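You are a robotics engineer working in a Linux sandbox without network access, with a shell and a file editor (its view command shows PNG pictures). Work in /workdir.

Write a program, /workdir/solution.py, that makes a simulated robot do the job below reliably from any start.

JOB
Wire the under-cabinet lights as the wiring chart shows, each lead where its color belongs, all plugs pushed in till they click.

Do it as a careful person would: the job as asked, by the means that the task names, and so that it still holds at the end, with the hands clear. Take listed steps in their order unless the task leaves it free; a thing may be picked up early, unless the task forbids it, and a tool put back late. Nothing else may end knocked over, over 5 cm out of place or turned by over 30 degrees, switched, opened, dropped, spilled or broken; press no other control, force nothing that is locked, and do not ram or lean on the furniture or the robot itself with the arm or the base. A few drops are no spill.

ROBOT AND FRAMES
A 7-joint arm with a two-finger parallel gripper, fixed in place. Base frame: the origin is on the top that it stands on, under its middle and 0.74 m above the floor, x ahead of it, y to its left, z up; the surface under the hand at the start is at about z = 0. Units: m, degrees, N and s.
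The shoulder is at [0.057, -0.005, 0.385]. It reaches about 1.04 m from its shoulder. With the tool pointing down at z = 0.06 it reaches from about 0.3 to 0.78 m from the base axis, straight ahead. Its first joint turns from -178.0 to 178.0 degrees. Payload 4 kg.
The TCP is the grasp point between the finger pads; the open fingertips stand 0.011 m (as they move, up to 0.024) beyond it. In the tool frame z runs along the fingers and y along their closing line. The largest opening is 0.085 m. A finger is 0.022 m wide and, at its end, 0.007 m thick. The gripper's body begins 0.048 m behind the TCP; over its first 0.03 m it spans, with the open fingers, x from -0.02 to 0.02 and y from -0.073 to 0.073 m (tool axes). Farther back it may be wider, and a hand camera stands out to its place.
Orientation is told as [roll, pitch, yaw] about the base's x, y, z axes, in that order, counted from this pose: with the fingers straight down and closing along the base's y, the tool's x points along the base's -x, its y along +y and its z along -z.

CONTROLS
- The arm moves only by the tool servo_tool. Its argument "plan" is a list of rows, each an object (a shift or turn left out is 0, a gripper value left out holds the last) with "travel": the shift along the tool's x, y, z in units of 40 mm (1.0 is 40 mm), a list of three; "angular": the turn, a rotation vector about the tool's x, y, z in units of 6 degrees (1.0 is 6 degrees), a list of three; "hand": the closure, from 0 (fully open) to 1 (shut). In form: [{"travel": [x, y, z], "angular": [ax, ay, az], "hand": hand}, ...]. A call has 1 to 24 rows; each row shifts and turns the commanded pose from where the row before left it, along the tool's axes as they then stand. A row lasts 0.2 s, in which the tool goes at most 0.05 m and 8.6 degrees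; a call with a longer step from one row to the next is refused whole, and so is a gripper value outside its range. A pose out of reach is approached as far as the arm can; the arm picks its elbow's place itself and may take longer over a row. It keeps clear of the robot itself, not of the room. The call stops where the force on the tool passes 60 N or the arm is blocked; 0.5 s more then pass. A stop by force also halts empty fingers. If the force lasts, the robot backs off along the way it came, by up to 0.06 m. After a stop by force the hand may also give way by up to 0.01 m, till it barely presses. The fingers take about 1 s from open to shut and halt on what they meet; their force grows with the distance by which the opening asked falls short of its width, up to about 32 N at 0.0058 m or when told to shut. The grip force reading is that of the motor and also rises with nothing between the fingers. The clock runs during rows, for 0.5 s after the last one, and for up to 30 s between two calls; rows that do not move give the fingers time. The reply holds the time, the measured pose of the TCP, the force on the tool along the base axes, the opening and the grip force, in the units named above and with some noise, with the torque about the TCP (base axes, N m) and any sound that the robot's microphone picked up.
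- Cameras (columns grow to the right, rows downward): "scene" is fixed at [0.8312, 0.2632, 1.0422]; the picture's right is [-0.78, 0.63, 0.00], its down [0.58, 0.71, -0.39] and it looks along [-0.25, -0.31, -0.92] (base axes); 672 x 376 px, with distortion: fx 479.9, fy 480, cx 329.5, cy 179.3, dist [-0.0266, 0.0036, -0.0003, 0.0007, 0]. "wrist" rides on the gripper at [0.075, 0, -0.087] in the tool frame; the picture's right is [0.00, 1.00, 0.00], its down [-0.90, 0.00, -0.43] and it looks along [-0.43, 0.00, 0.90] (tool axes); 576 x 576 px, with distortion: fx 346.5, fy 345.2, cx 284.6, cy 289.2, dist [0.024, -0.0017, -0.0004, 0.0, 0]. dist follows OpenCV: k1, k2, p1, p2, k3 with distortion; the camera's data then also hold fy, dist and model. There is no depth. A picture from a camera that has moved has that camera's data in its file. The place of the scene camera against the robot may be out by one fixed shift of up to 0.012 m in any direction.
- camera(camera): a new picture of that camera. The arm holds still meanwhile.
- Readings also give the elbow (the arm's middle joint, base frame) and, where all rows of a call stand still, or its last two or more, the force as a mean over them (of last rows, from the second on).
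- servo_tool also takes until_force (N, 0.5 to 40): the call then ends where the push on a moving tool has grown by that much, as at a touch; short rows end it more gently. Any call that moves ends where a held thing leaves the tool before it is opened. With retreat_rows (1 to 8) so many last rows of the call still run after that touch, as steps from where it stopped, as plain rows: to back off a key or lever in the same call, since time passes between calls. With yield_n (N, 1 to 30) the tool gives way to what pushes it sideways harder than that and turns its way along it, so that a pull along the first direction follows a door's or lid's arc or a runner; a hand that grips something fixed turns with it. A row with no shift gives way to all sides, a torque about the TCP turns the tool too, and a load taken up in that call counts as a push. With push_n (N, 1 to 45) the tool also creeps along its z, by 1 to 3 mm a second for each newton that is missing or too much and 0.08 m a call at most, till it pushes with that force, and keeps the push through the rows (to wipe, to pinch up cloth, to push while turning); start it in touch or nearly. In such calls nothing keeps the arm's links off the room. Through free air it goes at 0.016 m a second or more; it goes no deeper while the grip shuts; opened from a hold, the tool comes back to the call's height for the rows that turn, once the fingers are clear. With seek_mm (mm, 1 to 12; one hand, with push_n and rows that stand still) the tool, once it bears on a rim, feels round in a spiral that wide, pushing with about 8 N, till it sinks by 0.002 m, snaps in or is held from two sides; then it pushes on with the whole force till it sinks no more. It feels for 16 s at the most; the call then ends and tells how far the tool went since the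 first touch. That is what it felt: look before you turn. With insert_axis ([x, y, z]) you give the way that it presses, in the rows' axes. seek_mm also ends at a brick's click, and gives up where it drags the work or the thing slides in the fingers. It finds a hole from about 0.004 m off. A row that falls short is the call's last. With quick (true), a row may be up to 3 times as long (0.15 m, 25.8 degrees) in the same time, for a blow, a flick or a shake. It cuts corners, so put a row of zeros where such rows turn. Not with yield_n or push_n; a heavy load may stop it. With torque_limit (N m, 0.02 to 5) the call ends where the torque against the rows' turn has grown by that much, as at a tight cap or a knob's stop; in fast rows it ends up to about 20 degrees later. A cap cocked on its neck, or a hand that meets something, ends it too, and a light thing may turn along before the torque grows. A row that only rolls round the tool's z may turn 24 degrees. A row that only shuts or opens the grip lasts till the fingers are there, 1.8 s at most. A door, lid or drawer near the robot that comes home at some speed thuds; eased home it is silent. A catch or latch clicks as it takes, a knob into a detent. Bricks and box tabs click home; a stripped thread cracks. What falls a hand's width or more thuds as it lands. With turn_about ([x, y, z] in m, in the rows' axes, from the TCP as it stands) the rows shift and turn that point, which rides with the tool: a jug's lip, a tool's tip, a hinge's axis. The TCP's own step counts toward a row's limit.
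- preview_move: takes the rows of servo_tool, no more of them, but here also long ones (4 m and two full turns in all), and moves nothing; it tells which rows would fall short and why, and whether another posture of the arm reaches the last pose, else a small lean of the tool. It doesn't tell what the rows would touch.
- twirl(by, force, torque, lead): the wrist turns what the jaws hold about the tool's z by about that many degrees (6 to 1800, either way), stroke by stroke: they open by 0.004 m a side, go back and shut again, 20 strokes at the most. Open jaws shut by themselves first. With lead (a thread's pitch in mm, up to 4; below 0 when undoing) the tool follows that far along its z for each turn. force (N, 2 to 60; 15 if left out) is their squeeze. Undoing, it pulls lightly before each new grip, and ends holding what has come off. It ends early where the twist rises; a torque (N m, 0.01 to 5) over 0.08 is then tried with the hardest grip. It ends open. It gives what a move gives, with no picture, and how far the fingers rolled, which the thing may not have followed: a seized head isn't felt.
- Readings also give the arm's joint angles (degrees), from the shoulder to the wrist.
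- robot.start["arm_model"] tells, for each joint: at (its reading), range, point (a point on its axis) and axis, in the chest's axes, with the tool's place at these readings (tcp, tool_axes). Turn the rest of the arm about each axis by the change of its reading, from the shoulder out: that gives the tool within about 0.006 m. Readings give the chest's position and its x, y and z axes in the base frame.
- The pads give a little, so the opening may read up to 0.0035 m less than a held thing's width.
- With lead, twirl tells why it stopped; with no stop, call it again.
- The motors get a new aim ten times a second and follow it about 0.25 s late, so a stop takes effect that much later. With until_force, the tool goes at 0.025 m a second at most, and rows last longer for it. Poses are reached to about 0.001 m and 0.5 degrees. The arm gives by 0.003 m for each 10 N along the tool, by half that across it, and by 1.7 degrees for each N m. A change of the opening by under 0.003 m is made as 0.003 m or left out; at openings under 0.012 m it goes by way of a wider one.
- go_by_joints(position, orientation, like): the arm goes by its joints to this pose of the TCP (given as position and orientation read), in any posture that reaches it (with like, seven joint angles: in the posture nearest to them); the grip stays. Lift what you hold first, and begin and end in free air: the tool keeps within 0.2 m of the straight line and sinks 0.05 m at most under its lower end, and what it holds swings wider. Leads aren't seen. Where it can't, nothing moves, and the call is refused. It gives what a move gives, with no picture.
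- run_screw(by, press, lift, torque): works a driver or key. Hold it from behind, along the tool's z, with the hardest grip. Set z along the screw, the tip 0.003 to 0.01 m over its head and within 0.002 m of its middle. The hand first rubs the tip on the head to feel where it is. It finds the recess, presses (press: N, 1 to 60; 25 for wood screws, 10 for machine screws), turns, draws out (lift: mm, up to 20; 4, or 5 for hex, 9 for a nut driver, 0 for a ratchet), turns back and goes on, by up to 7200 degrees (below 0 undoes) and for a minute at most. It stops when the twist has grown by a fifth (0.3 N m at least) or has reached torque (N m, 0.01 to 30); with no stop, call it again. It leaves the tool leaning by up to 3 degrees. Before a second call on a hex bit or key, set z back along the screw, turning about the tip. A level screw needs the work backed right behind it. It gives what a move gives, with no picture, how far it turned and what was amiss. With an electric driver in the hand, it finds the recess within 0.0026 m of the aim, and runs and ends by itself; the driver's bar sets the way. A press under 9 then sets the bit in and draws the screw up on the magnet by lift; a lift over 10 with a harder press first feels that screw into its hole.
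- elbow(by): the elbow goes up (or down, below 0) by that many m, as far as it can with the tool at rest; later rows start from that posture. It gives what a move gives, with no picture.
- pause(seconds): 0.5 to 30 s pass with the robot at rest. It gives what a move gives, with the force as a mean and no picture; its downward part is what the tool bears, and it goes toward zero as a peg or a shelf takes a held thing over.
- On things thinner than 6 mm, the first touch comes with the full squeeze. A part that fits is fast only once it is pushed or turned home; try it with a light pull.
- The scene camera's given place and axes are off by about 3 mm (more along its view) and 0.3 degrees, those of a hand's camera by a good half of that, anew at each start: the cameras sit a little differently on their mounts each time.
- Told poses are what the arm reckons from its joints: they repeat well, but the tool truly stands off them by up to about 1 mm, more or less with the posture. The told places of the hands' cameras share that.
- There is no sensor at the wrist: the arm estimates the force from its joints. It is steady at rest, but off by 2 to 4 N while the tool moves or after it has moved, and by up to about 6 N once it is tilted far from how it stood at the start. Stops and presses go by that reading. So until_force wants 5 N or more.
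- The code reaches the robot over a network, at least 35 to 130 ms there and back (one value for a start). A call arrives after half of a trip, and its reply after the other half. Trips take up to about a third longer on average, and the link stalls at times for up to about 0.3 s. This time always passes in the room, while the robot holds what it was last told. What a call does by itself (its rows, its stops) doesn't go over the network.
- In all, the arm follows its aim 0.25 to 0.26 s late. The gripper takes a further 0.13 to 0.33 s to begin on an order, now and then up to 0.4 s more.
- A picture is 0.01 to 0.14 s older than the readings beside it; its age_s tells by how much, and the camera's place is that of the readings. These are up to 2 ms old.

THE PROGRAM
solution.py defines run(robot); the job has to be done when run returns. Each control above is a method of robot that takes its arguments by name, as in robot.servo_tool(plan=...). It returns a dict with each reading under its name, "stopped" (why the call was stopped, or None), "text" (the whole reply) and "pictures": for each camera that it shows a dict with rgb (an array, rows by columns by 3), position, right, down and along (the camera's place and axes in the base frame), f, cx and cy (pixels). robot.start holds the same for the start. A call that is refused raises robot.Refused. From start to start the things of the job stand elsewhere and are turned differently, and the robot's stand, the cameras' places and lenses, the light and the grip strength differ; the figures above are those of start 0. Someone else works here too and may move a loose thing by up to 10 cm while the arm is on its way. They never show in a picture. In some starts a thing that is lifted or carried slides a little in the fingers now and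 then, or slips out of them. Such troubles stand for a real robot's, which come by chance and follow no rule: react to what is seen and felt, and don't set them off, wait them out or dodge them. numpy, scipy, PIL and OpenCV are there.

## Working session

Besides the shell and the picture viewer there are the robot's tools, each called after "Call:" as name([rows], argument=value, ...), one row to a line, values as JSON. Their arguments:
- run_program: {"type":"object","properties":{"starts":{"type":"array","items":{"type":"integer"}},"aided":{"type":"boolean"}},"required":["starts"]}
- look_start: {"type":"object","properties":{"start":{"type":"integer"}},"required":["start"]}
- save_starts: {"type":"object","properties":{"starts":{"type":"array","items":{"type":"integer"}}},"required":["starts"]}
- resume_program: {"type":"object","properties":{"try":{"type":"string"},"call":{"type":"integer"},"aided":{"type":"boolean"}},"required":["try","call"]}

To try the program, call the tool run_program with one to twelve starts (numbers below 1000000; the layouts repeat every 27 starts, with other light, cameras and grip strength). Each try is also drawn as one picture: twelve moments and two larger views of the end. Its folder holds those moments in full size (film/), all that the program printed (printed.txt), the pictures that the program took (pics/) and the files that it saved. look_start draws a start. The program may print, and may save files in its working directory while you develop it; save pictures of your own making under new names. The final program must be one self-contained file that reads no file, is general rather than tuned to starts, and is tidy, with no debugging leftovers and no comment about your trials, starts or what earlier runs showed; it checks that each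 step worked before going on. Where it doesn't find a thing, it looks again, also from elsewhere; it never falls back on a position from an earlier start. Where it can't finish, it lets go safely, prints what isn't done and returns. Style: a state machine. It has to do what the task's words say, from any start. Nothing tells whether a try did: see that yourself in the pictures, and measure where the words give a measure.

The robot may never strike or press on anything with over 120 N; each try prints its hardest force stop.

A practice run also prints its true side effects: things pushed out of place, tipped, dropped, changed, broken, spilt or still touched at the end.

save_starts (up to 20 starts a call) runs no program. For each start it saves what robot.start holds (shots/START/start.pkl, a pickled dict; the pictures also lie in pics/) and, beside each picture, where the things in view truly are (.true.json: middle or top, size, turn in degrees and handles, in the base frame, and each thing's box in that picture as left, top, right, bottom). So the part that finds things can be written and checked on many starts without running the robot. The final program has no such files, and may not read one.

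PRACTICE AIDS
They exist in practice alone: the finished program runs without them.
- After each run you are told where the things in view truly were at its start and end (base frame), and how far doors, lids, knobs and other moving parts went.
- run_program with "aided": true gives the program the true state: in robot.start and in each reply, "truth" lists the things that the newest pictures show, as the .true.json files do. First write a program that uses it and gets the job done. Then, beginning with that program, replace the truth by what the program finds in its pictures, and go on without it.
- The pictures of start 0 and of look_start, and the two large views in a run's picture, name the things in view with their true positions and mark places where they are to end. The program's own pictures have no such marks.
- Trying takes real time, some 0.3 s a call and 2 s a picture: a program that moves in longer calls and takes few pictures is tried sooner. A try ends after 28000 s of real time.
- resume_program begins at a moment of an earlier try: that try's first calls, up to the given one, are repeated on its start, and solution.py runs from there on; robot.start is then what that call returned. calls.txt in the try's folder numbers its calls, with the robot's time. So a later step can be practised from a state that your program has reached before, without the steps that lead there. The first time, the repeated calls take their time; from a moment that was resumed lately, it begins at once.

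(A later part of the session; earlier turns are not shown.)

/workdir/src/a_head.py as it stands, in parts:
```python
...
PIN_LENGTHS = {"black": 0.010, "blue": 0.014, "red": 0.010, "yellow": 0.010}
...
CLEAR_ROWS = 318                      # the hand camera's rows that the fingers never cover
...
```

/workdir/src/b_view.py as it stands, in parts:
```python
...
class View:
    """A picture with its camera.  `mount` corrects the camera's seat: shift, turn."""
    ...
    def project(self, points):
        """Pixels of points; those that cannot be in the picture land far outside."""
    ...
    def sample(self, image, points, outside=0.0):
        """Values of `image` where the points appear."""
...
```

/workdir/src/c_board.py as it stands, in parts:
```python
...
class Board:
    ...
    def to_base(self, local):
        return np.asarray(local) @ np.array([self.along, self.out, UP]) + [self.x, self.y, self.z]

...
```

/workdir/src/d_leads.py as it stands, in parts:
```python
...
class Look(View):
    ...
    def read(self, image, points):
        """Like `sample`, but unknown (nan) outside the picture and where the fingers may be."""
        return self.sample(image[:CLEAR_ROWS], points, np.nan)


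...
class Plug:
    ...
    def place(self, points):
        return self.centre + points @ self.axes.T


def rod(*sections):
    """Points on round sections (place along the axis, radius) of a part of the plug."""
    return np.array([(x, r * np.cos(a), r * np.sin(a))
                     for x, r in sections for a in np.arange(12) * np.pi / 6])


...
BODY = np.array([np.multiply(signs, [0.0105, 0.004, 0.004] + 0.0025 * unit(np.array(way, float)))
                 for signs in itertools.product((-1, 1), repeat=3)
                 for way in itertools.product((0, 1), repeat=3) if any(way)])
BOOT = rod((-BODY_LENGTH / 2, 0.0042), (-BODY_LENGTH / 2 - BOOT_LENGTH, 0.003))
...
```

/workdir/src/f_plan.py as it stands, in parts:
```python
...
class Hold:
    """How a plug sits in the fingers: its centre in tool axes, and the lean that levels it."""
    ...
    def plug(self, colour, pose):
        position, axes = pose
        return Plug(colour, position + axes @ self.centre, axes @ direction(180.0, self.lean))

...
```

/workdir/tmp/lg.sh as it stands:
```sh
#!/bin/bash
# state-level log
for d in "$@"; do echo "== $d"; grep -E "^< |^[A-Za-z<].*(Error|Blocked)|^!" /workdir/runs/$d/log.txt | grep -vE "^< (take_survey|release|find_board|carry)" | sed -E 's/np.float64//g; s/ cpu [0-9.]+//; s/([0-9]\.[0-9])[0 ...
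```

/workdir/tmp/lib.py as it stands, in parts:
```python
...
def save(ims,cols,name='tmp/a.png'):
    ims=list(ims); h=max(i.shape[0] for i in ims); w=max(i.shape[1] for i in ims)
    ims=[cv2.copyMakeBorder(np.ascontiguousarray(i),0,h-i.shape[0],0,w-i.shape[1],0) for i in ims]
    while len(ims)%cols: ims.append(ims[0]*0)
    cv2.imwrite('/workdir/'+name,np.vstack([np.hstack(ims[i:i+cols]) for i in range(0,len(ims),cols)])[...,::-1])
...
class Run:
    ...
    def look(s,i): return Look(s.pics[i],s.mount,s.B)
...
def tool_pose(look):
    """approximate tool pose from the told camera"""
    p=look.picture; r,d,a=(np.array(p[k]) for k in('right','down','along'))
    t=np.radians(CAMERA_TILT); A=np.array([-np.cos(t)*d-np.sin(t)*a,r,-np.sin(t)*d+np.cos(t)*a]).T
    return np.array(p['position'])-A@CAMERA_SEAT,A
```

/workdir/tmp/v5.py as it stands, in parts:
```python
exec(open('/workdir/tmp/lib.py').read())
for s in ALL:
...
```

```bash
cd /workdir && cat > tmp/v8.py <<'E'
exec(open('/workdir/tmp/lib.py').read())
R=Run(sys.argv[1]); a,b=int(sys.argv[2]),int(sys.argv[3])
ims=[];prev=None;k=0
for name,n,npic,st in R.states:
    if name=='align' and 'seen' in st:
        if a<=k<b:
            L=R.look(npic-1); seen=Plug(**st['seen']); exp=Hold(**prev['hold']).plug(seen.colour,tool_pose(L))
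            c=np.round(L.project(exp.centre)).astype(int); half=75; zoom=2
            im=cv2.resize(cv2.getRectSubPix(np.ascontiguousarray(L.rgb),(2*half+1,2*half+1),(float(c[0]),float(c[1]))),None,fx=zoom,fy=zoom,interpolation=cv2.INTER_CUBIC)
            for plug,col in((exp,(255,0,255)),(seen,(0,255,0))):
                for part in (BODY,BOOT,rod((0.013,0.00275),(0.013+PIN_LENGTHS[plug.colour],0.00275))):
                    p=((L.project(plug.place(part))-c+half+0.5)*zoom-0.5)
                    cv2.polylines(im,[cv2.convexHull((p*8).astype(np.int32))],True,col,1,cv2.LINE_AA,3)
            cv2.putText(im,f'{k} p{npic-1}',(3,14),0,0.5,(255,255,255),1)
            ims.append(im)
        k+=1
    prev=st
save(ims,4)
E
python tmp/v8.py 018_start0 0 12; sed -n '/> take$/,/> put_down/p' runs/018_start0/log.txt | head -40 | cut -c1-260; grep -A12 "> put_down" runs/018_start3/log.txt | cut -c1-260 | head -40
```

```text
> take
    call 23 servo_tool 4 {} t 37.5 pos [0.713, -0.2559, 0.0461] F [1.1, -1.9, 2.3] op 0.0239 j7 139.4  
    call 24 servo_tool 9 {'until_force': 8.0} t 39.9 pos [0.7129, -0.2596, 0.0282] F [0.6, -2.6, 0.7] op 0.0239 j7 139.6  
    call 25 servo_tool 1 {} t 41.2 pos [0.7136, -0.2593, 0.0292] F [0.4, -2.9, 1.3] op 0.0137 j7 139.7  
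< take [-2.3  0.  23.8] 6.9 op 13.7 => carry cpu 0.0
> carry
    call 26 servo_tool 20 {} t 45.8 pos [0.7145, -0.2584, 0.0557] F [1.4, -0.8, 1.3] op 0.0133 j7 54.9  
< carry  => align cpu 0.0
> align
    pic 11 call 27 
    call 28 servo_tool 4 {} t 47.4 pos [0.7058, -0.264, 0.0538] F [-0.5, -2.6, 1.0] op 0.0133 j7 47.1  
< align [-2.8  0.  24.2] 16.0 op 13.3 slip [ 0.2  0.4 -3.9] sc 89 => insert cpu 0.2
> insert
    call 29 servo_tool 21 {'until_force': 25.0} t 51.5 pos [0.6997, -0.2682, 0.0563] F [0.6, -1.9, -0.2] op 0.0133 j7 47.4  stopped in row 17: the force on the tool changed by as much as was asked; the commanded pose now lies on the row's line, as far along as
    call 30 servo_tool 5 {} t 53.0 pos [0.7127, -0.2546, 0.0556] F [1.6, -2.7, 0.9] op 0.0133 j7 47.2  
< insert  => align cpu 0.0
> align
    pic 12 call 31 
< align [ 1.6  0.  12.4] -4.2 op 13.3 slip [-8.9 -2.9 17.9] sc 79 => put_down cpu 0.2
> take
    call 44 servo_tool 4 {} t 79.2 pos [0.4522, 0.0237, 0.0429] F [-0.5, -1.4, 1.1] op 0.0239 j7 89.7  
    call 45 servo_tool 9 {'until_force': 8.0} t 81.5 pos [0.4519, 0.0243, 0.0253] F [-0.6, -1.1, 2.1] op 0.0239 j7 87.4  
    call 46 servo_tool 1 {} t 82.9 pos [0.4524, 0.0236, 0.025] F [-0.4, -0.4, 2.1] op 0.0133 j7 87.6  
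< take [-2.1  0.  19. ] -0.2 op 13.3 => carry cpu 0.0
> carry
    call 47 servo_tool 21 {} t 87.7 pos [0.392, 0.0606, 0.0511] F [0.5, -0.3, 0.0] op 0.0133 j7 20.2  
< carry  => align cpu 0.0
> align
    pic 17 call 48 
    call 49 servo_tool 5 {} t 89.6 pos [0.3836, 0.0523, 0.0516] F [0.6, -1.1, 0.8] op 0.0133 j7 18.2  
< align [-2.2  0.  20. ] 7.4 op 13.3 slip [-0.1  0.2 -4. ] sc 97 => insert cpu 0.2
> insert
    call 50 servo_tool 20 {'until_force': 25.0} t 93.0 pos [0.3791, 0.0465, 0.0523] F [0.6, -0.2, 0.8] op 0.0129 j7 19.1  stopped in row 14: the force on the tool changed by as much as was asked; the commanded pose now lies on the row's line, as far along as t
    call 51 servo_tool 5 {} t 94.6 pos [0.3931, 0.0602, 0.0523] F [0.0, -3.2, -0.3] op 0.0129 j7 18.5  
< insert  => align cpu 0.0
> align
    pic 18 call 52 
    call 53 servo_tool 5 {} t 96.4 pos [0.3844, 0.052, 0.0509] F [1.4, -1.2, 0.9] op 0.0129 j7 18.3  
< align [-2.2  0.  20. ] 7.4 op 12.9 slip [ 0.   0.1 -0.6] sc 97 => insert cpu 0.2
> insert
< insert  => put_down cpu 0.0
> put_down
    call 37 servo_tool 6 {} t 81.1 pos [0.2016, 0.29, 0.0593] F [-1.4, -0.6, -0.2] op 0.0131 j7 39.4  
    call 38 servo_tool 14 {'until_force': 6.0} t 84.5 pos [0.2012, 0.2906, 0.0325] F [-1.1, -0.9, 2.6] op 0.0129 j7 36.7  
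    call 39 servo_tool 1 {} t 85.8 pos [0.2012, 0.2907, 0.0324] F [-1.0, -0.9, 2.7] op 0.0239 j7 36.7  
    call 40 servo_tool 3 {} t 87.0 pos [0.1854, 0.2884, 0.069] F [-0.7, -1.3, 0.4] op 0.0239 j7 37.5  
< put_down  => take_survey cpu 0.0
> take_survey
    call 41 servo_tool 11 {} t 89.8 pos [0.3269, 0.1793, 0.3502] F [-1.5, 0.0, 0.6] op 0.0239 j7 129.6  
    pic 13 call 42 
    call 43 servo_tool 13 {} t 93.2 pos [0.5617, -0.0545, 0.3495] F [-1.9, -0.2, -0.2] op 0.0239 j7 175.7  
    call 44 servo_tool 13 {} t 94.3 pos [0.5633, -0.0566, 0.3496] F [-1.9, -0.2, -0.4] op 0.0239 j7 175.7  
    call 45 servo_tool 13 {} t 95.3 pos [0.5646, -0.0595, 0.3492] F [-2.1, 0.8, 0.0] op 0.0239 j7 175.4  
! take_survey Blocked('the arm fell short')
```

View /workdir/tmp/a.png

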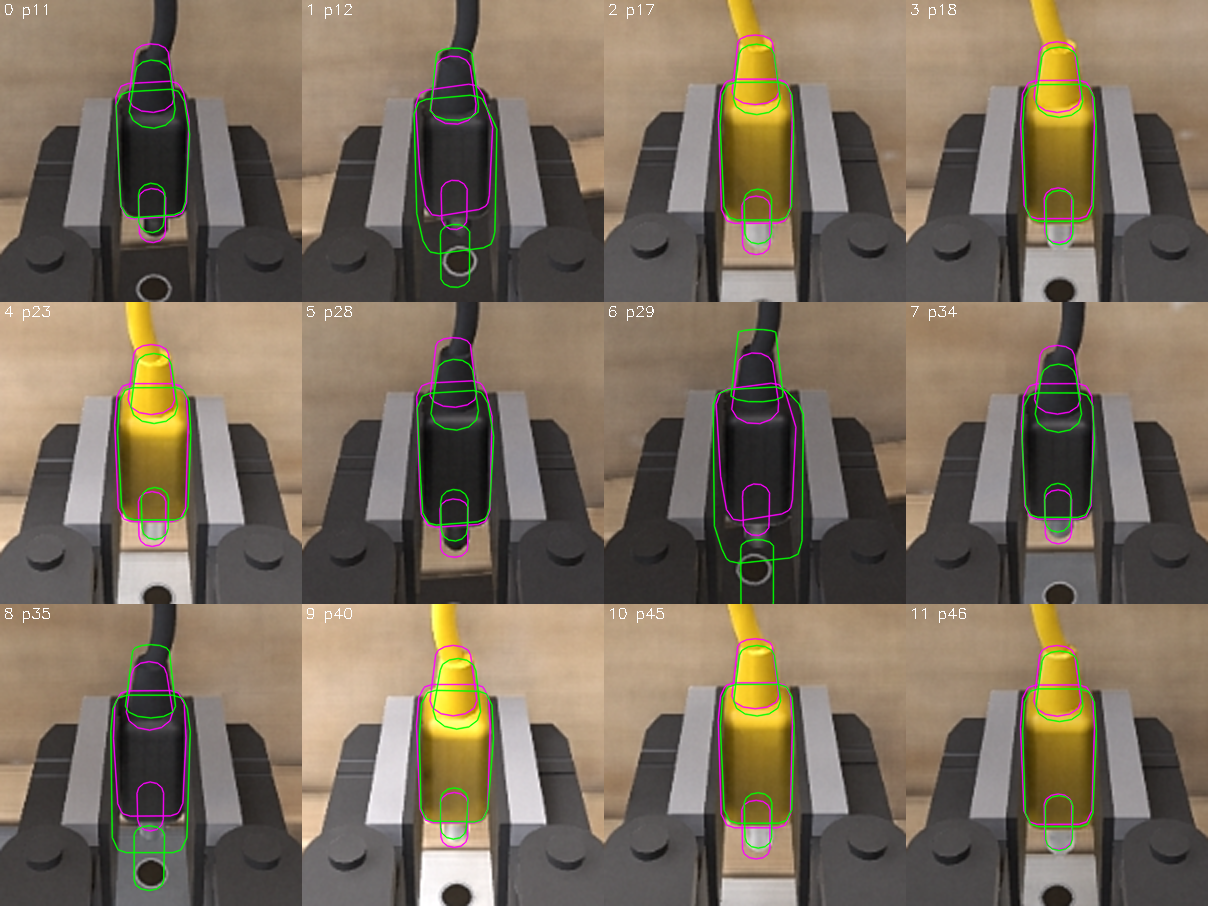

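```bash
cd /workdir && tmp/lg.sh 018_start0 | sed -n '70,200p' | grep -vE "^< (take|align)" | cut -c1-150; grep -n "snap" runs/018_start0/log.txt | cut -c1-200; grep -A6 "> recover" runs/018_start3/log.txt | cut -c1-230 | head -16
```

```text
< choose blue [-346.2 88. 8. ] yaw -178 rise -0 sc 82 -> sensor OUT sweep -96 sure True => inspect
< inspect blue [-347.8 87.6 6.5] yaw -178 rise -0 sc 89 -> sensor OUT cost 0.40 op 25 low 1.0 at [-341. 87.] => take
< put_down => take_survey
< choose blue [-265.5 28.1 8. ] yaw 105 rise -0 sc 82 -> sensor OUT sweep -19 sure True => inspect
< inspect blue [-275.9 26.5 6.5] yaw 110 rise -0 sc 88 -> sensor OUT cost 0.10 op 25 low 1.0 at [-275. 30.] => take
< insert => align
< insert => take_survey
< choose red [-102. 247.9 8. ] yaw -2 rise -0 sc 81 -> splitter IN sweep 92 sure True => inspect
< inspect red [-101.5 248.3 6.5] yaw -3 rise 0 sc 87 -> splitter IN cost 0.00 op 25 low 1.0 at [-103. 248.] => take
< insert => take_survey
< choose red [-155.3 212.1 8. ] yaw -156 rise 0 sc 74 -> dimmer OUT sweep -118 sure True => inspect
< inspect red [-155.4 212.9 6.5] yaw -156 rise -0 sc 90 -> dimmer OUT cost 1.22 op 25 low 4.3 at [-154. 212.] => take
< insert => align
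< insert => take_survey
< choose black [-275.5 133.7 8. ] yaw 129 rise -0 sc 73 -> driver OUT sweep -39 sure True => inspect
< inspect black [-276.8 132.9 6.5] yaw 128 rise -0 sc 87 -> driver OUT cost 0.47 op 25 low 1.0 at [-273. 132.] => take
< insert => align
< insert => take_survey
< choose black [-49.6 82. 8. ] yaw 33 rise 0 sc 67 -> dimmer IN sweep 57 sure True => inspect
< inspect black [-53.9 82.7 6.5] yaw 33 rise 0 sc 75 -> dimmer IN => tow
< tow cost 0.77 op 16 low -0.5 at [-133. 135.] => take_survey
< choose black [-87.8 142.2 8. ] yaw 21 rise -0 sc 79 -> dimmer IN sweep 65 sure True => inspect
< inspect black [-88.4 141.4 6.5] yaw 23 rise -0 sc 89 -> dimmer IN cost 0.00 op 25 low 1.0 at [-90. 142.] => take
< insert => align
< insert => take_survey
< choose yellow [ 80.9 219.7 8. ] yaw -176 rise -0 sc 82 -> puck 1 sweep -94 sure True => inspect
< inspect yellow [ 79.9 220. 6.5] yaw -175 rise 0 sc 86 -> puck 1 cost 0.00 op 25 low 1.0 at [ 81. 220.] => take
< insert => align
< insert => take_survey
< choose yellow [232.5 200.9 8. ] yaw -12 rise -0 sc 78 -> splitter 1 sweep 124 sure True => inspect
< inspect yellow [232.8 201.6 6.5] yaw -13 rise 0 sc 83 -> splitter 1 cost 0.00 op 25 low 1.0 at [231. 201.] => take
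< insert => align
< insert => take_survey
< choose yellow [232.8 201.6 6.5] yaw -13 rise 0 sc 83 -> splitter 1 sweep 124 sure True => check
< check [(0.87, -0.8), (0.89, 0.0), (0.85, -0.4), (0.86, -0.6), (1.0, -0.0), (0.68, -14.9), (0.89, 0.5), (0.92, 0.4), (0.76, -0.7), (0.69, -1.5), (0.8
< finish => None
94:    call 55 servo_tool 2 {'push_n': 20.0, 'seek_mm': 5.0, 'insert_axis': [-0.9923311707249672, -0.0016748952693496912, 0.1235962877009367]} t 104.0 pos [0.3716, 0.0388, 0.0501] F [2.7, -0.4, 0.6] o
125:    call 72 servo_tool 20 {'until_force': 25.0} t 136.5 pos [0.2886, 0.1253, 0.0525] F [3.4, -0.8, 0.2] op 0.0129 j7 -10.3 snap stopped in row 19: the force on the tool changed by as much as was a
236:    call 133 servo_tool 20 {'until_force': 25.0} t 247.9 pos [0.2192, 0.1971, 0.0504] F [2.1, -0.3, 0.6] op 0.0129 j7 -30.8 snap stopped in row 19: the force on the tool changed by as much as was 
276:    call 155 servo_tool 2 {'push_n': 20.0, 'seek_mm': 5.0, 'insert_axis': [-0.9939608302762661, 0.0005018754017573114, 0.10973429727116454]} t 288.9 pos [0.3434, 0.0669, 0.0492] F [0.1, -1.2, 0.8]
402:    call 225 servo_tool 2 {'push_n': 20.0, 'seek_mm': 5.0, 'insert_axis': [-0.9939608302762661, 0.0003103522556182583, 0.10973500607368936]} t 433.9 pos [0.5679, -0.1599, 0.0506] F [2.6, -0.3, 0.5
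475:    call 266 servo_tool 2 {'push_n': 20.0, 'seek_mm': 5.0, 'insert_axis': [-0.9702913925385985, -0.0038332216583122866, 0.2419089084288247]} t 506.1 pos [0.6453, -0.2313, 0.0516] F [1.2, 0.6, 0.0]
506:    call 283 servo_tool 20 {'until_force': 25.0} t 539.0 pos [0.4282, -0.0176, 0.0498] F [0.1, -2.0, 0.0] op 0.0133 j7 4.3 snap stopped in row 19: the force on the tool changed by as much as was a
546:    call 305 servo_tool 2 {'push_n': 20.0, 'seek_mm': 5.0, 'insert_axis': [-0.9976798227697345, -0.003107482565192936, 0.06800966688830587]} t 580.5 pos [0.5396, -0.1321, 0.0539] F [2.4, 0.4, 0.1]
586:    call 327 servo_tool 2 {'push_n': 20.0, 'seek_mm': 5.0, 'insert_axis': [-0.9843595133093154, -0.002275187632986373, 0.1761566691291671]} t 622.8 pos [0.6898, -0.2804, 0.0518] F [0.9, -1.8, 1.2]
649:    call 364 servo_tool 2 {'push_n': 20.0, 'seek_mm': 5.0, 'insert_axis': [-0.9802704167852392, -0.0012434535087349327, 0.19765718757248704]} t 688.3 pos [0.5973, -0.1873, 0.049] F [-0.1, 0.5, 0.1
690:    call 387 servo_tool 2 {'push_n': 20.0, 'seek_mm': 5.0, 'insert_axis': [-0.9927565744400493, -0.0014531296853548808, 0.1201343927448631]} t 729.8 pos [0.4839, -0.075, 0.0506] F [2.6, 1.1, 0.6] 
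730:    call 409 servo_tool 2 {'push_n': 20.0, 'seek_mm': 5.0, 'insert_axis': [-0.9914423580118593, 0.0022472027834501912, 0.13052586264619837]} t 771.1 pos [0.3995, 0.0102, 0.0492] F [1.4, -0.7, -0.3
> recover
    call 46 servo_tool 1 {} t 96.1 pos [0.5646, -0.0594, 0.3492] F [-2.0, 0.8, 0.0] op 0.0239 j7 175.4  
    call 47 servo_tool 4 {} t 97.0 pos [0.5632, -0.0581, 0.3663] F [-0.7, -0.2, -0.2] op 0.0239 j7 175.2  
    call 48 servo_tool 14 {} t 98.4 pos [0.5617, -0.0575, 0.3804] F [-1.3, -0.8, -0.8] op 0.0239 j7 175.5  
    call 49 servo_tool 11 {} t 99.6 pos [0.5613, -0.0568, 0.3894] F [-1.3, -1.2, -1.2] op 0.0239 j7 175.1  
! recover Blocked('the arm fell short')
> recover
    call 50 servo_tool 1 {} t 100.5 pos [0.5613, -0.0568, 0.3893] F [-1.2, -1.2, -1.2] op 0.0239 j7 175.1  
    call 51 servo_tool 4 {} t 101.3 pos [0.5596, -0.0555, 0.4065] F [-0.4, 0.0, -0.2] op 0.0239 j7 175.2  
    call 52 servo_tool 14 {} t 102.5 pos [0.559, -0.0543, 0.4161] F [-0.9, -0.4, -0.2] op 0.0239 j7 175.5  
    call 53 servo_tool 12 {} t 103.8 pos [0.5579, -0.0532, 0.4253] F [-1.2, -0.4, 1.2] op 0.0239 j7 175.1  
! recover Blocked('the arm fell short')
> recover
    call 54 servo_tool 1 {} t 104.6 pos [0.558, -0.0533, 0.425] F [-1.2, -0.4, 1.1] op 0.0239 j7 175.1  
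    call 55 servo_tool 4 {} t 105.4 pos [0.5568, -0.053, 0.4329] F [-1.1, 0.3, 0.9] op 0.0239 j7 175.6  
    call 56 servo_tool 16 {} t 106.7 pos [0.556, -0.0511, 0.4423] F [-1.4, -0.2, 0.6] op 0.0239 j7 175.2  
```

```bash
cd /workdir && tmp/lg.sh 018_start4 | grep -vE "^< (take|align|inspect)" | cut -c1-130 | grep -v "insert => align"; grep -c snap runs/018_start4/log.txt
```

```text
== 018_start4
< calibrate [ 0.3 0.1 -1. 1. 1.5 -2. ] => take_survey
< choose yellow [323.8 90.1 8. ] yaw -26 rise -0 sc 79 -> puck 3 sweep 116 sure True => inspect
< insert => take_survey
< choose yellow [171.3 78.7 8. ] yaw -26 rise 0 sc 52 -> splitter 3 sweep 108 sure False => tow
< tow cost 0.34 op 16 low 1.1 at [162. 78.] => take_survey
< choose yellow [135.4 80.5 8. ] yaw 151 rise -0 sc 61 -> splitter 3 sweep -69 sure True => inspect
< insert => take_survey
< choose yellow [98.3 84.7 8. ] yaw -172 rise -0 sc 80 -> puck 1 sweep -98 sure True => inspect
< insert => take_survey
< choose yellow [254.5 109. 8. ] yaw 18 rise -0 sc 67 -> splitter 1 sweep 90 sure True => inspect
< insert => take_survey
< choose yellow [260. 182.6 8. ] yaw -0 rise -0 sc 66 -> puck 2 sweep 90 sure True => inspect
< insert => take_survey
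< choose yellow [262.5 186.3 6.5] yaw -5 rise 0 sc 63 -> puck 2 sweep 90 sure True => take_survey
< choose yellow [118.8 70.8 8. ] yaw -79 rise 0 sc 51 -> splitter 2 sweep 155 sure True => inspect
< choose yellow [124.3 65.2 25.2] yaw -89 rise -12 sc 76 -> splitter 2 sweep 155 sure True => take_survey
< choose yellow [-10.3 103.4 8. ] yaw -84 rise 0 sc 75 -> splitter 2 sweep -200 sure False => tow
< tow cost 0.66 op 16 low 1.1 at [ 36. 138.] => take_survey
< choose yellow [120. 22.3 8. ] yaw 130 rise 0 sc 70 -> splitter 2 sweep -48 sure False => tow
< tow cost 1.11 op 16 low 1.1 at [169. 106.] => take_survey
< choose yellow [120. 22.3 8. ] yaw 130 rise 0 sc 70 -> splitter 2 sweep -48 sure False => take_survey
< choose yellow [174.3 61.3 8. ] yaw 130 rise -0 sc 85 -> splitter 2 sweep -20 sure False => tow
< tow cost 1.38 op 0 low 5.3 at [185. 119.] => take_survey
< choose yellow [89.1 87.9 8. ] yaw 142 rise -0 sc 83 -> splitter 2 sweep -44 sure True => inspect
< insert => take_survey
< choose black [-89.1 70.2 8. ] yaw -5 rise -0 sc 83 -> dimmer IN sweep 95 sure True => inspect
< insert => put_down
< put_down => take_survey
< choose black [-164.4 64. 8. ] yaw 69 rise -0 sc 83 -> dimmer IN sweep 21 sure True => inspect
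< insert => put_down
< put_down => take_survey
< choose black [-103.9 70.8 8. ] yaw 56 rise -0 sc 83 -> dimmer IN sweep 34 sure True => inspect
< insert => put_down
< put_down => take_survey
< choose blue [-18.4 108.6 8. ] yaw 1 rise -0 sc 84 -> dimmer SENSOR sweep 89 sure True => inspect
< insert => take_survey
< choose blue [-370.7 117.1 8. ] yaw 170 rise -0 sc 81 -> sensor OUT sweep -94 sure True => inspect
< tow cost 0.88 op 16 low 1.1 at [-296. 124.] => take_survey
< choose blue [-240.3 102.2 8. ] yaw 160 rise -0 sc 82 -> sensor OUT sweep -74 sure True => inspect
< insert => take_survey
< choose black [-320.4 71.7 8. ] yaw 160 rise -0 sc 82 -> driver OUT sweep -70 sure True => inspect
< insert => take_survey
< choose black [-31.9 92.6 8. ] yaw 21 rise -0 sc 82 -> dimmer IN sweep 69 sure True => inspect
< insert => put_down
< put_down => take_survey
< choose black [-135.7 97.5 8. ] yaw 62 rise -0 sc 82 -> dimmer IN sweep 18 sure True => inspect
< insert => put_down
< put_down => take_survey
< choose black [-70.6 67.2 8. ] yaw 66 rise -0 sc 79 -> dimmer IN sweep 24 sure True => inspect
< insert => put_down
< put_down => take_survey
< choose black [-155.9 89. 8. ] yaw 86 rise -0 sc 83 -> dimmer IN sweep -4 sure True => inspect
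< insert => put_down
< put_down => take_survey
< choose black [-70.7 66.9 8. ] yaw 68 rise -0 sc 79 -> dimmer IN sweep 22 sure True => inspect
< insert => take_survey
< choose red [ 16.9 209.7 8. ] yaw 2 rise 0 sc 89 -> splitter IN sweep 88 sure True => inspect
< insert => take_survey
< choose red [-142.8 214.9 8. ] yaw -164 rise 0 sc 78 -> dimmer OUT sweep -116 sure True => inspect
< insert => take_survey
< choose red [-143.5 217.5 6.5] yaw -163 rise 0 sc 91 -> dimmer OUT sweep -116 sure True => check
< check [(1.0, 0.0), (0.51, 5.3), (1.0, -0.2), (1.0, -0.2), (1.0, -0.3), (0.8, -1.2), (0.92, -0.4), (0.7, -14.6), (0.78, -1.5), (0
< finish => None
12
```

```bash
cd /workdir && cat > tmp/sv.py <<'E'
# surveys of a run, rectified: RUN first last [u0 u1] 
exec(open('/workdir/tmp/lib.py').read())
R=Run(sys.argv[1]); a,b=int(sys.argv[2]),int(sys.argv[3])
ur=(float(sys.argv[4]),float(sys.argv[5])) if len(sys.argv)>5 else (-0.5,0.5)
res=(ur[1]-ur[0])/ (620 if ur[1]-ur[0]>0.6 else 400)
ims=[];k=0;p0=0
for name,n,npic,st in R.states:
    if name=='take_survey':
        if a<=k<b:
            Ls=[View(R.pics[i],R.mount) for i in range(p0,npic)]
            u,nn=np.meshgrid(np.arange(ur[0],ur[1],res),np.arange(-0.04,0.31,res))
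            P=R.B.to_base(np.dstack([u,nn,0*u+0.006]))
            d=np.array([np.linalg.norm((P-L.origin)[...,:2],axis=-1)+(L.project(P)[...,1]>CLEAR_ROWS)+(L.project(P)[...,1]<0) for L in Ls]).argmin(0)
            S=np.array([L.sample(L.rgb,P) for L in Ls]); im=np.take_along_axis(S,d[None,...,None],0)[0].copy()
            cv2.putText(im,f'{k} call{n}',(3,im.shape[0]-4),0,0.45,(0,0,0),1); ims.append(im)
        k+=1
    p0=npic
print(k,'surveys')
save(ims,2 if ur[1]-ur[0]>0.6 else 3)
E
python tmp/sv.py 018_start0 11 20 -0.42 0.05; sed -n 395,480p runs/018_start0/log.txt | grep -E "call" | sed -E "s/'insert_axis.*\]\}/}/" | cut -c1-200 | grep -vE "pic"
```

```text
20 surveys
    call 223 servo_tool 5 {} t 424.0 pos [0.5837, -0.1447, 0.0516] F [0.8, -0.2, 1.1] op 0.0129 j7 38.4  
    call 224 servo_tool 8 {'until_force': 6.0} t 426.1 pos [0.5796, -0.1485, 0.0527] F [1.7, -0.4, 1.4] op 0.0129 j7 38.7  stopped in row 8: the force on the tool changed by as much as was asked; the 
    call 225 servo_tool 2 {'push_n': 20.0, 'seek_mm': 5.0, } t 433.9 pos [0.5679, -0.1599, 0.0506] F [2.6, -0.3, 0.5] op 0.0129 j7 43.0 snap stopped in row 2: it sank and bears again, or is held from 
    call 226 servo_tool 1 {} t 435.0 pos [0.5678, -0.1599, 0.0505] F [1.6, -1.4, -0.2] op 0.0239 j7 43.0  
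    call 227 servo_tool 3 {} t 436.2 pos [0.5663, -0.1596, 0.0905] F [0.6, -1.7, -0.4] op 0.0239 j7 44.0  
    call 228 servo_tool 10 {} t 438.8 pos [0.6724, -0.1677, 0.3513] F [-0.5, -1.4, 0.9] op 0.0239 j7 55.1  
    call 230 servo_tool 13 {} t 442.1 pos [0.3972, 0.1087, 0.3486] F [1.2, -3.0, -0.4] op 0.0239 j7 29.2  
    call 231 servo_tool 2 {} t 443.0 pos [0.3985, 0.1077, 0.3505] F [0.3, -1.9, -0.5] op 0.0239 j7 29.9  
    call 233 servo_tool 18 {} t 448.8 pos [0.8285, -0.2129, 0.1079] F [-0.4, -1.2, 0.9] op 0.0239 j7 137.9  
    call 234 servo_tool 2 {} t 449.7 pos [0.8291, -0.2133, 0.1109] F [1.1, -3.4, 0.3] op 0.0239 j7 137.3  
    call 236 servo_tool 4 {} t 451.2 pos [0.7797, -0.2778, 0.1075] F [1.8, -2.2, 1.3] op 0.0239 j7 144.4  
    call 238 servo_tool 4 {} t 453.0 pos [0.7739, -0.2615, 0.045] F [0.5, -2.7, -0.1] op 0.0239 j7 135.8  
    call 239 servo_tool 10 {'until_force': 8.0} t 455.6 pos [0.777, -0.2646, 0.0271] F [0.6, -1.4, 2.2] op 0.0239 j7 136.7  
    call 240 servo_tool 1 {} t 456.8 pos [0.7769, -0.2647, 0.027] F [0.7, -1.4, 2.1] op 0.0133 j7 136.7  
    call 241 servo_tool 20 {} t 461.4 pos [0.6679, -0.2092, 0.0527] F [1.1, -0.1, 0.9] op 0.0133 j7 44.2  
    call 243 servo_tool 6 {} t 463.4 pos [0.6438, -0.1775, 0.0528] F [0.9, -1.9, 1.9] op 0.0129 j7 38.6  
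    call 244 servo_tool 13 {'until_force': 6.0} t 466.6 pos [0.6441, -0.1765, 0.0282] F [0.9, -2.3, 3.0] op 0.0129 j7 38.2  
    call 245 servo_tool 1 {} t 467.8 pos [0.6441, -0.1765, 0.0283] F [0.8, -2.3, 3.0] op 0.0239 j7 38.2  
    call 246 servo_tool 3 {} t 468.9 pos [0.6516, -0.1691, 0.0675] F [0.0, -2.0, 0.2] op 0.0239 j7 39.0  
    call 247 servo_tool 10 {} t 471.5 pos [0.6736, -0.1667, 0.3508] F [0.6, -1.8, -0.1] op 0.0239 j7 52.5  
    call 249 servo_tool 13 {} t 474.8 pos [0.3982, 0.1091, 0.3489] F [1.3, -2.3, 1.2] op 0.0239 j7 27.1  
    call 251 servo_tool 18 {} t 480.4 pos [0.7323, -0.3113, 0.1137] F [-0.6, -1.8, 0.2] op 0.0239 j7 75.2  
    call 253 servo_tool 4 {} t 481.9 pos [0.6696, -0.2751, 0.1047] F [1.1, -1.6, 1.0] op 0.0239 j7 70.4  
    call 255 servo_tool 4 {} t 483.7 pos [0.6911, -0.2554, 0.0443] F [0.2, -3.2, -0.3] op 0.0239 j7 69.3  
    call 256 servo_tool 9 {'until_force': 8.0} t 486.1 pos [0.6907, -0.2574, 0.0263] F [-0.3, -1.7, 2.1] op 0.0239 j7 69.3  
    call 257 servo_tool 1 {} t 487.4 pos [0.6907, -0.2574, 0.0263] F [-0.2, -1.7, 2.1] op 0.0129 j7 69.3  
    call 258 servo_tool 9 {} t 489.8 pos [0.6678, -0.2102, 0.0522] F [0.4, -1.4, 1.5] op 0.0129 j7 45.4  
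    call 260 servo_tool 4 {} t 491.4 pos [0.6619, -0.216, 0.0513] F [-0.1, -1.7, 1.0] op 0.0129 j7 44.2  
    call 261 servo_tool 20 {'until_force': 25.0} t 494.9 pos [0.6564, -0.2197, 0.0527] F [0.8, -0.9, 0.6] op 0.0129 j7 44.9  stopped in row 15: the force on the tool changed by as much as was asked; t
    call 262 servo_tool 5 {} t 496.5 pos [0.669, -0.207, 0.0526] F [-1.5, -2.1, 0.6] op 0.0129 j7 44.8  
    call 264 servo_tool 5 {} t 498.3 pos [0.6609, -0.2161, 0.0506] F [-0.7, -0.8, -0.3] op 0.0129 j7 45.0  
    call 265 servo_tool 8 {'until_force': 6.0} t 500.3 pos [0.6571, -0.2199, 0.0505] F [-0.5, -1.8, 0.5] op 0.0129 j7 44.7  stopped in row 7: the force on the tool changed by as much as was asked; the
    call 266 servo_tool 2 {'push_n': 20.0, 'seek_mm': 5.0, } t 506.1 pos [0.6453, -0.2313, 0.0516] F [1.2, 0.6, 0.0] op 0.0129 j7 47.0 snap stopped in row 2: it sank and bears again, or is held from t
    call 267 servo_tool 1 {} t 507.3 pos [0.6453, -0.2313, 0.0516] F [-0.3, 0.0, 0.2] op 0.0239 j7 47.0  
    call 268 servo_tool 3 {} t 508.5 pos [0.6475, -0.2285, 0.0913] F [0.9, -0.4, 0.7] op 0.0239 j7 47.7  
    call 269 servo_tool 10 {} t 511.0 pos [0.6727, -0.168, 0.3505] F [1.6, -1.4, -0.3] op 0.0239 j7 52.6  
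```

View /workdir/tmp/a.png

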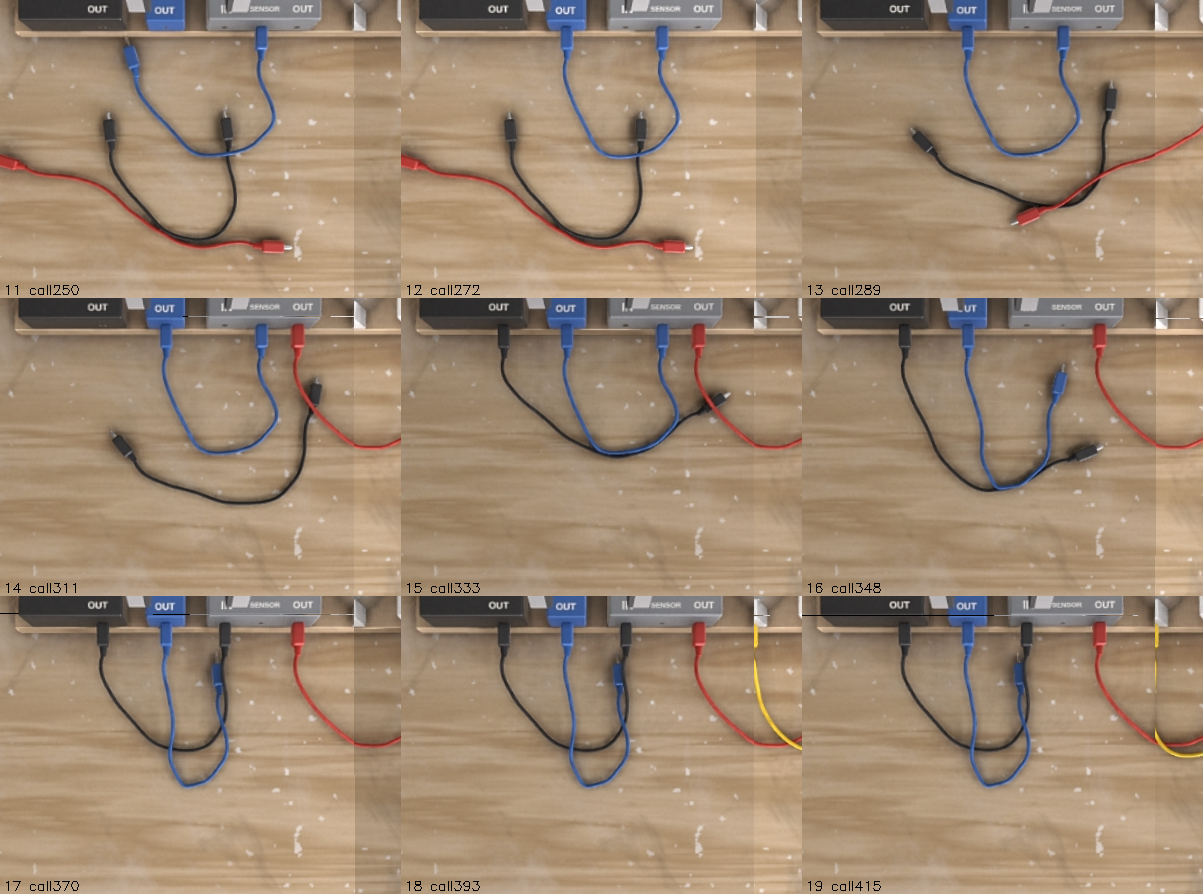

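```bash
cd /workdir && python tmp/sv.py 018_start4 0 12 -0.08 0.46
```

```text
29 surveys
```

View /workdir/tmp/a.png

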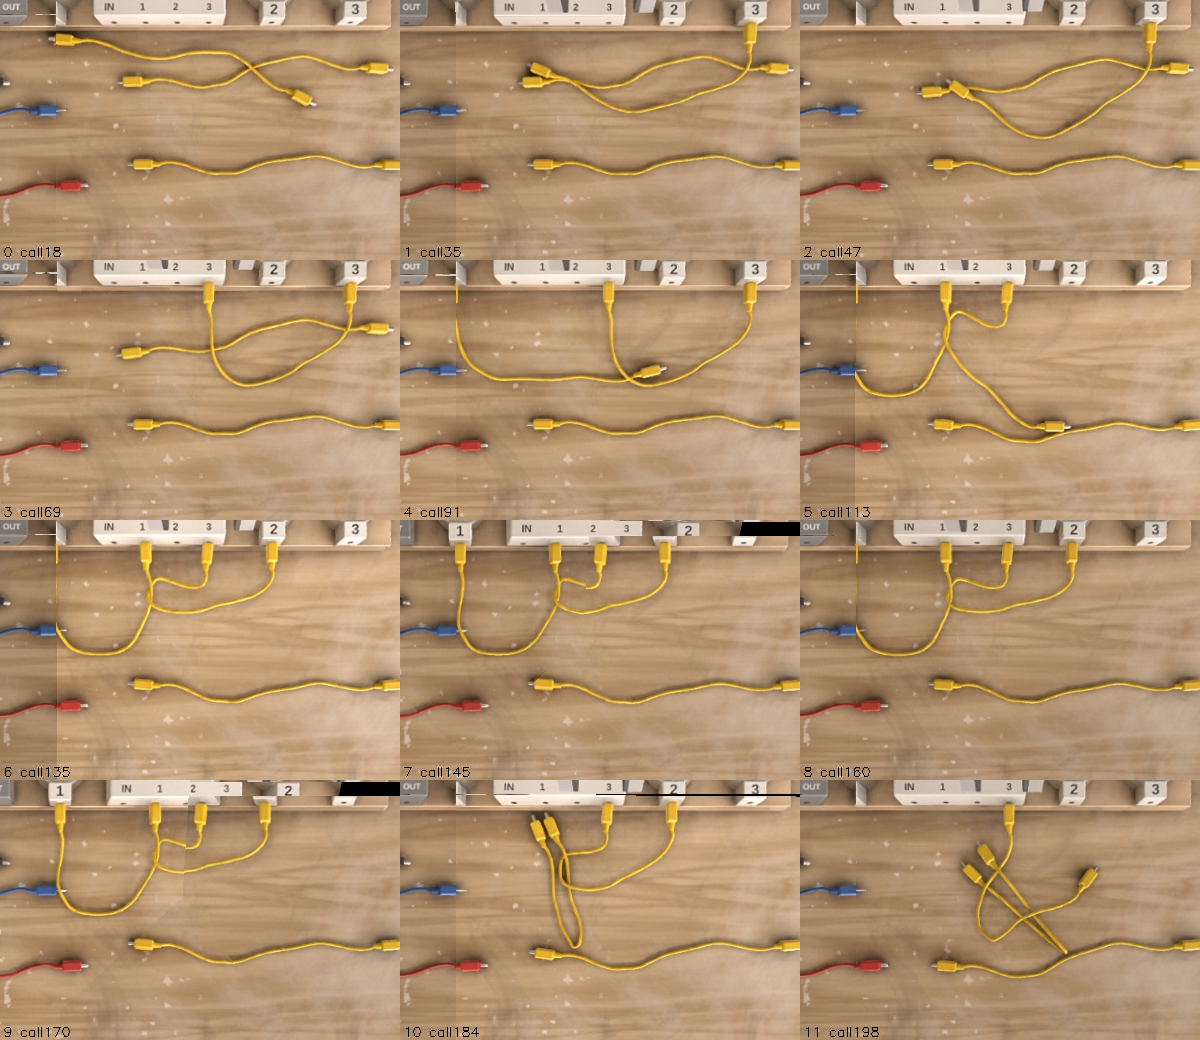

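```bash
cd /workdir && cat > tmp/pp.py <<'E'
# raw pictures: RUN i j k ...
exec(open('/workdir/tmp/lib.py').read())
R=Run(sys.argv[1]); ims=[]
for i in map(int,sys.argv[2:]):
    im=cv2.resize(R.pics[i]['rgb'],(400,400),interpolation=cv2.INTER_AREA); cv2.putText(im,str(i),(3,14),0,0.5,(0,0,0),1); ims.append(im)
save(ims,3)
E
awk '/call 91/,/call 113/' runs/018_start4/log.txt | sed -E "s/'insert_axis.*\]\}/}/" | cut -c1-150; grep -E "^< check" runs/018_start4/log.txt runs/018_start0/log.txt
```

```text
    pic 27 call 91 
< take_survey  => choose cpu 0.5
> choose
< choose  yellow [254.5 109.    8. ] yaw 18 rise -0 sc 67 -> splitter 1 sweep 90 sure True => inspect cpu 1.4
> inspect
    call 92 servo_tool 18 {} t 174.0 pos [0.3868, 0.2603, 0.1054] F [1.0, -2.3, -0.4] op 0.0236 j7 -9.8  
    pic 28 call 93 
    call 94 servo_tool 4 {} t 175.4 pos [0.3473, 0.1844, 0.1058] F [-0.6, -1.1, -2.5] op 0.0236 j7 7.6  
    pic 29 call 95 
< inspect  yellow [256.6 111.7   6.5] yaw 13 rise -0 sc 77 -> splitter 1 cost 1.63 op 25 low 5.9 at [255. 112.] => take cpu 0.6
> take
    call 96 servo_tool 4 {} t 177.4 pos [0.372, 0.1747, 0.0474] F [-0.4, -1.0, 0.0] op 0.0236 j7 13.5  
    call 97 servo_tool 9 {'until_force': 8.0} t 179.8 pos [0.3725, 0.1751, 0.0295] F [-0.5, -0.9, -0.2] op 0.0236 j7 16.5  
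    call 98 servo_tool 1 {} t 181.1 pos [0.3724, 0.1751, 0.0295] F [-0.4, -0.8, 0.0] op 0.0132 j7 16.5  
< take [-1.3 -0.  21.9] 0.0 op 13.2 => carry cpu 0.0
> carry
    call 99 servo_tool 17 {} t 185.1 pos [0.4203, 0.0317, 0.0554] F [-0.4, -0.1, -1.4] op 0.0128 j7 105.6 pop 
< carry  => align cpu 0.0
> align
    pic 30 call 100 
    call 101 servo_tool 5 {} t 186.9 pos [0.4119, 0.0231, 0.0567] F [-1.1, -1.6, -1.0] op 0.0128 j7 93.9  
< align [-1.7 -0.  23.8] 6.1 op 12.8 slip [ 0.3  0.  -4.3] sc 88 => insert cpu 0.2
> insert
    call 102 servo_tool 21 {'until_force': 25.0} t 190.2 pos [0.4056, 0.0178, 0.0575] F [0.6, 0.3, 0.5] op 0.0128 j7 100.3  stopped in row 14: the for
    call 103 servo_tool 6 {} t 192.0 pos [0.4201, 0.0319, 0.0571] F [-0.3, -1.1, -1.3] op 0.0128 j7 95.4  
< insert  => align cpu 0.0
> align
    pic 31 call 104 
    call 105 servo_tool 5 {} t 193.8 pos [0.4117, 0.0232, 0.0563] F [-1.4, 0.5, 0.3] op 0.0128 j7 93.3  
< align [-1.7 -0.  23.8] 6.1 op 12.8 slip [ 0.3 -0.1  0.2] sc 96 => insert cpu 0.1
> insert
    call 106 servo_tool 8 {'until_force': 6.0} t 195.8 pos [0.4066, 0.0178, 0.0569] F [-1.3, -0.8, -1.3] op 0.0128 j7 94.7  stopped in row 7: the forc
    call 107 servo_tool 2 {'push_n': 20.0, 'seek_mm': 5.0, } t 201.2 pos [0.3975, 0.0092, 0.0546] F [0.5, 1.1, -0.3] op 0.0128 j7 119.7 snap stopped i
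    call 108 servo_tool 1 {} t 202.4 pos [0.3974, 0.0092, 0.0545] F [-0.6, 0.2, -0.8] op 0.0236 j7 119.8  
    call 109 servo_tool 3 {} t 203.5 pos [0.397, 0.0086, 0.0952] F [-0.7, -1.3, -2.3] op 0.0236 j7 106.4  
< insert  => take_survey cpu 0.0
> take_survey
    call 110 servo_tool 10 {} t 206.1 pos [0.398, 0.1074, 0.3515] F [-1.6, -0.7, -2.3] op 0.0236 j7 45.1  
    pic 32 call 111 
    call 112 servo_tool 13 {} t 209.4 pos [0.6731, -0.1678, 0.3513] F [-0.7, 1.1, -2.1] op 0.0236 j7 82.9  
    pic 33 call 113 
runs/018_start4/log.txt:< check [(1.0, 0.0), (0.51, 5.3), (1.0, -0.2), (1.0, -0.2), (1.0, -0.3), (0.8, -1.2), (0.92, -0.4), (0.7, -14.6), (0.78, -1.5), (0.71, -2.5), (0.89, -0.2), (0.91, -0.6)] => finish cpu 1.3
runs/018_start0/log.txt:< check [(0.87, -0.8), (0.89, 0.0), (0.85, -0.4), (0.86, -0.6), (1.0, -0.0), (0.68, -14.9), (0.89, 0.5), (0.92, 0.4), (0.76, -0.7), (0.69, -1.5), (0.83, -0.7), (0.88, -0.9)] => finish cpu 1.2
```

```bash
cd /workdir && python tmp/pp.py 018_start4 28 29 30 32 41 42; grep -n " pop" runs/018_*/log.txt | cut -c1-170
```

```text
runs/018_start0/log.txt:609:    call 342 servo_tool 9 {} t 647.2 pos [0.7267, -0.0833, 0.028] F [-2.6, -2.7, 0.6] op 0.003 j7 -20.3 pop 
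runs/018_start4/log.txt:168:    call 99 servo_tool 17 {} t 185.1 pos [0.4203, 0.0317, 0.0554] F [-0.4, -0.1, -1.4] op 0.0128 j7 105.6 pop 
runs/018_start4/log.txt:292:    call 175 servo_tool 15 {} t 328.4 pos [0.4909, 0.135, 0.0291] F [-6.1, -8.3, 1.8] op 0.0032 j7 -82.8 pop 
runs/018_start4/log.txt:293:    call 176 servo_tool 3 {} t 329.6 pos [0.4973, 0.1463, 0.0307] F [-0.3, -0.4, -0.2] op 0.0032 j7 -82.0 pop 
runs/018_start4/log.txt:319:    call 194 servo_tool 16 {} t 368.3 pos [0.3999, 0.1103, 0.3525] F [0.4, -1.9, -2.1] op 0.0152 j7 42.4 pop 
```

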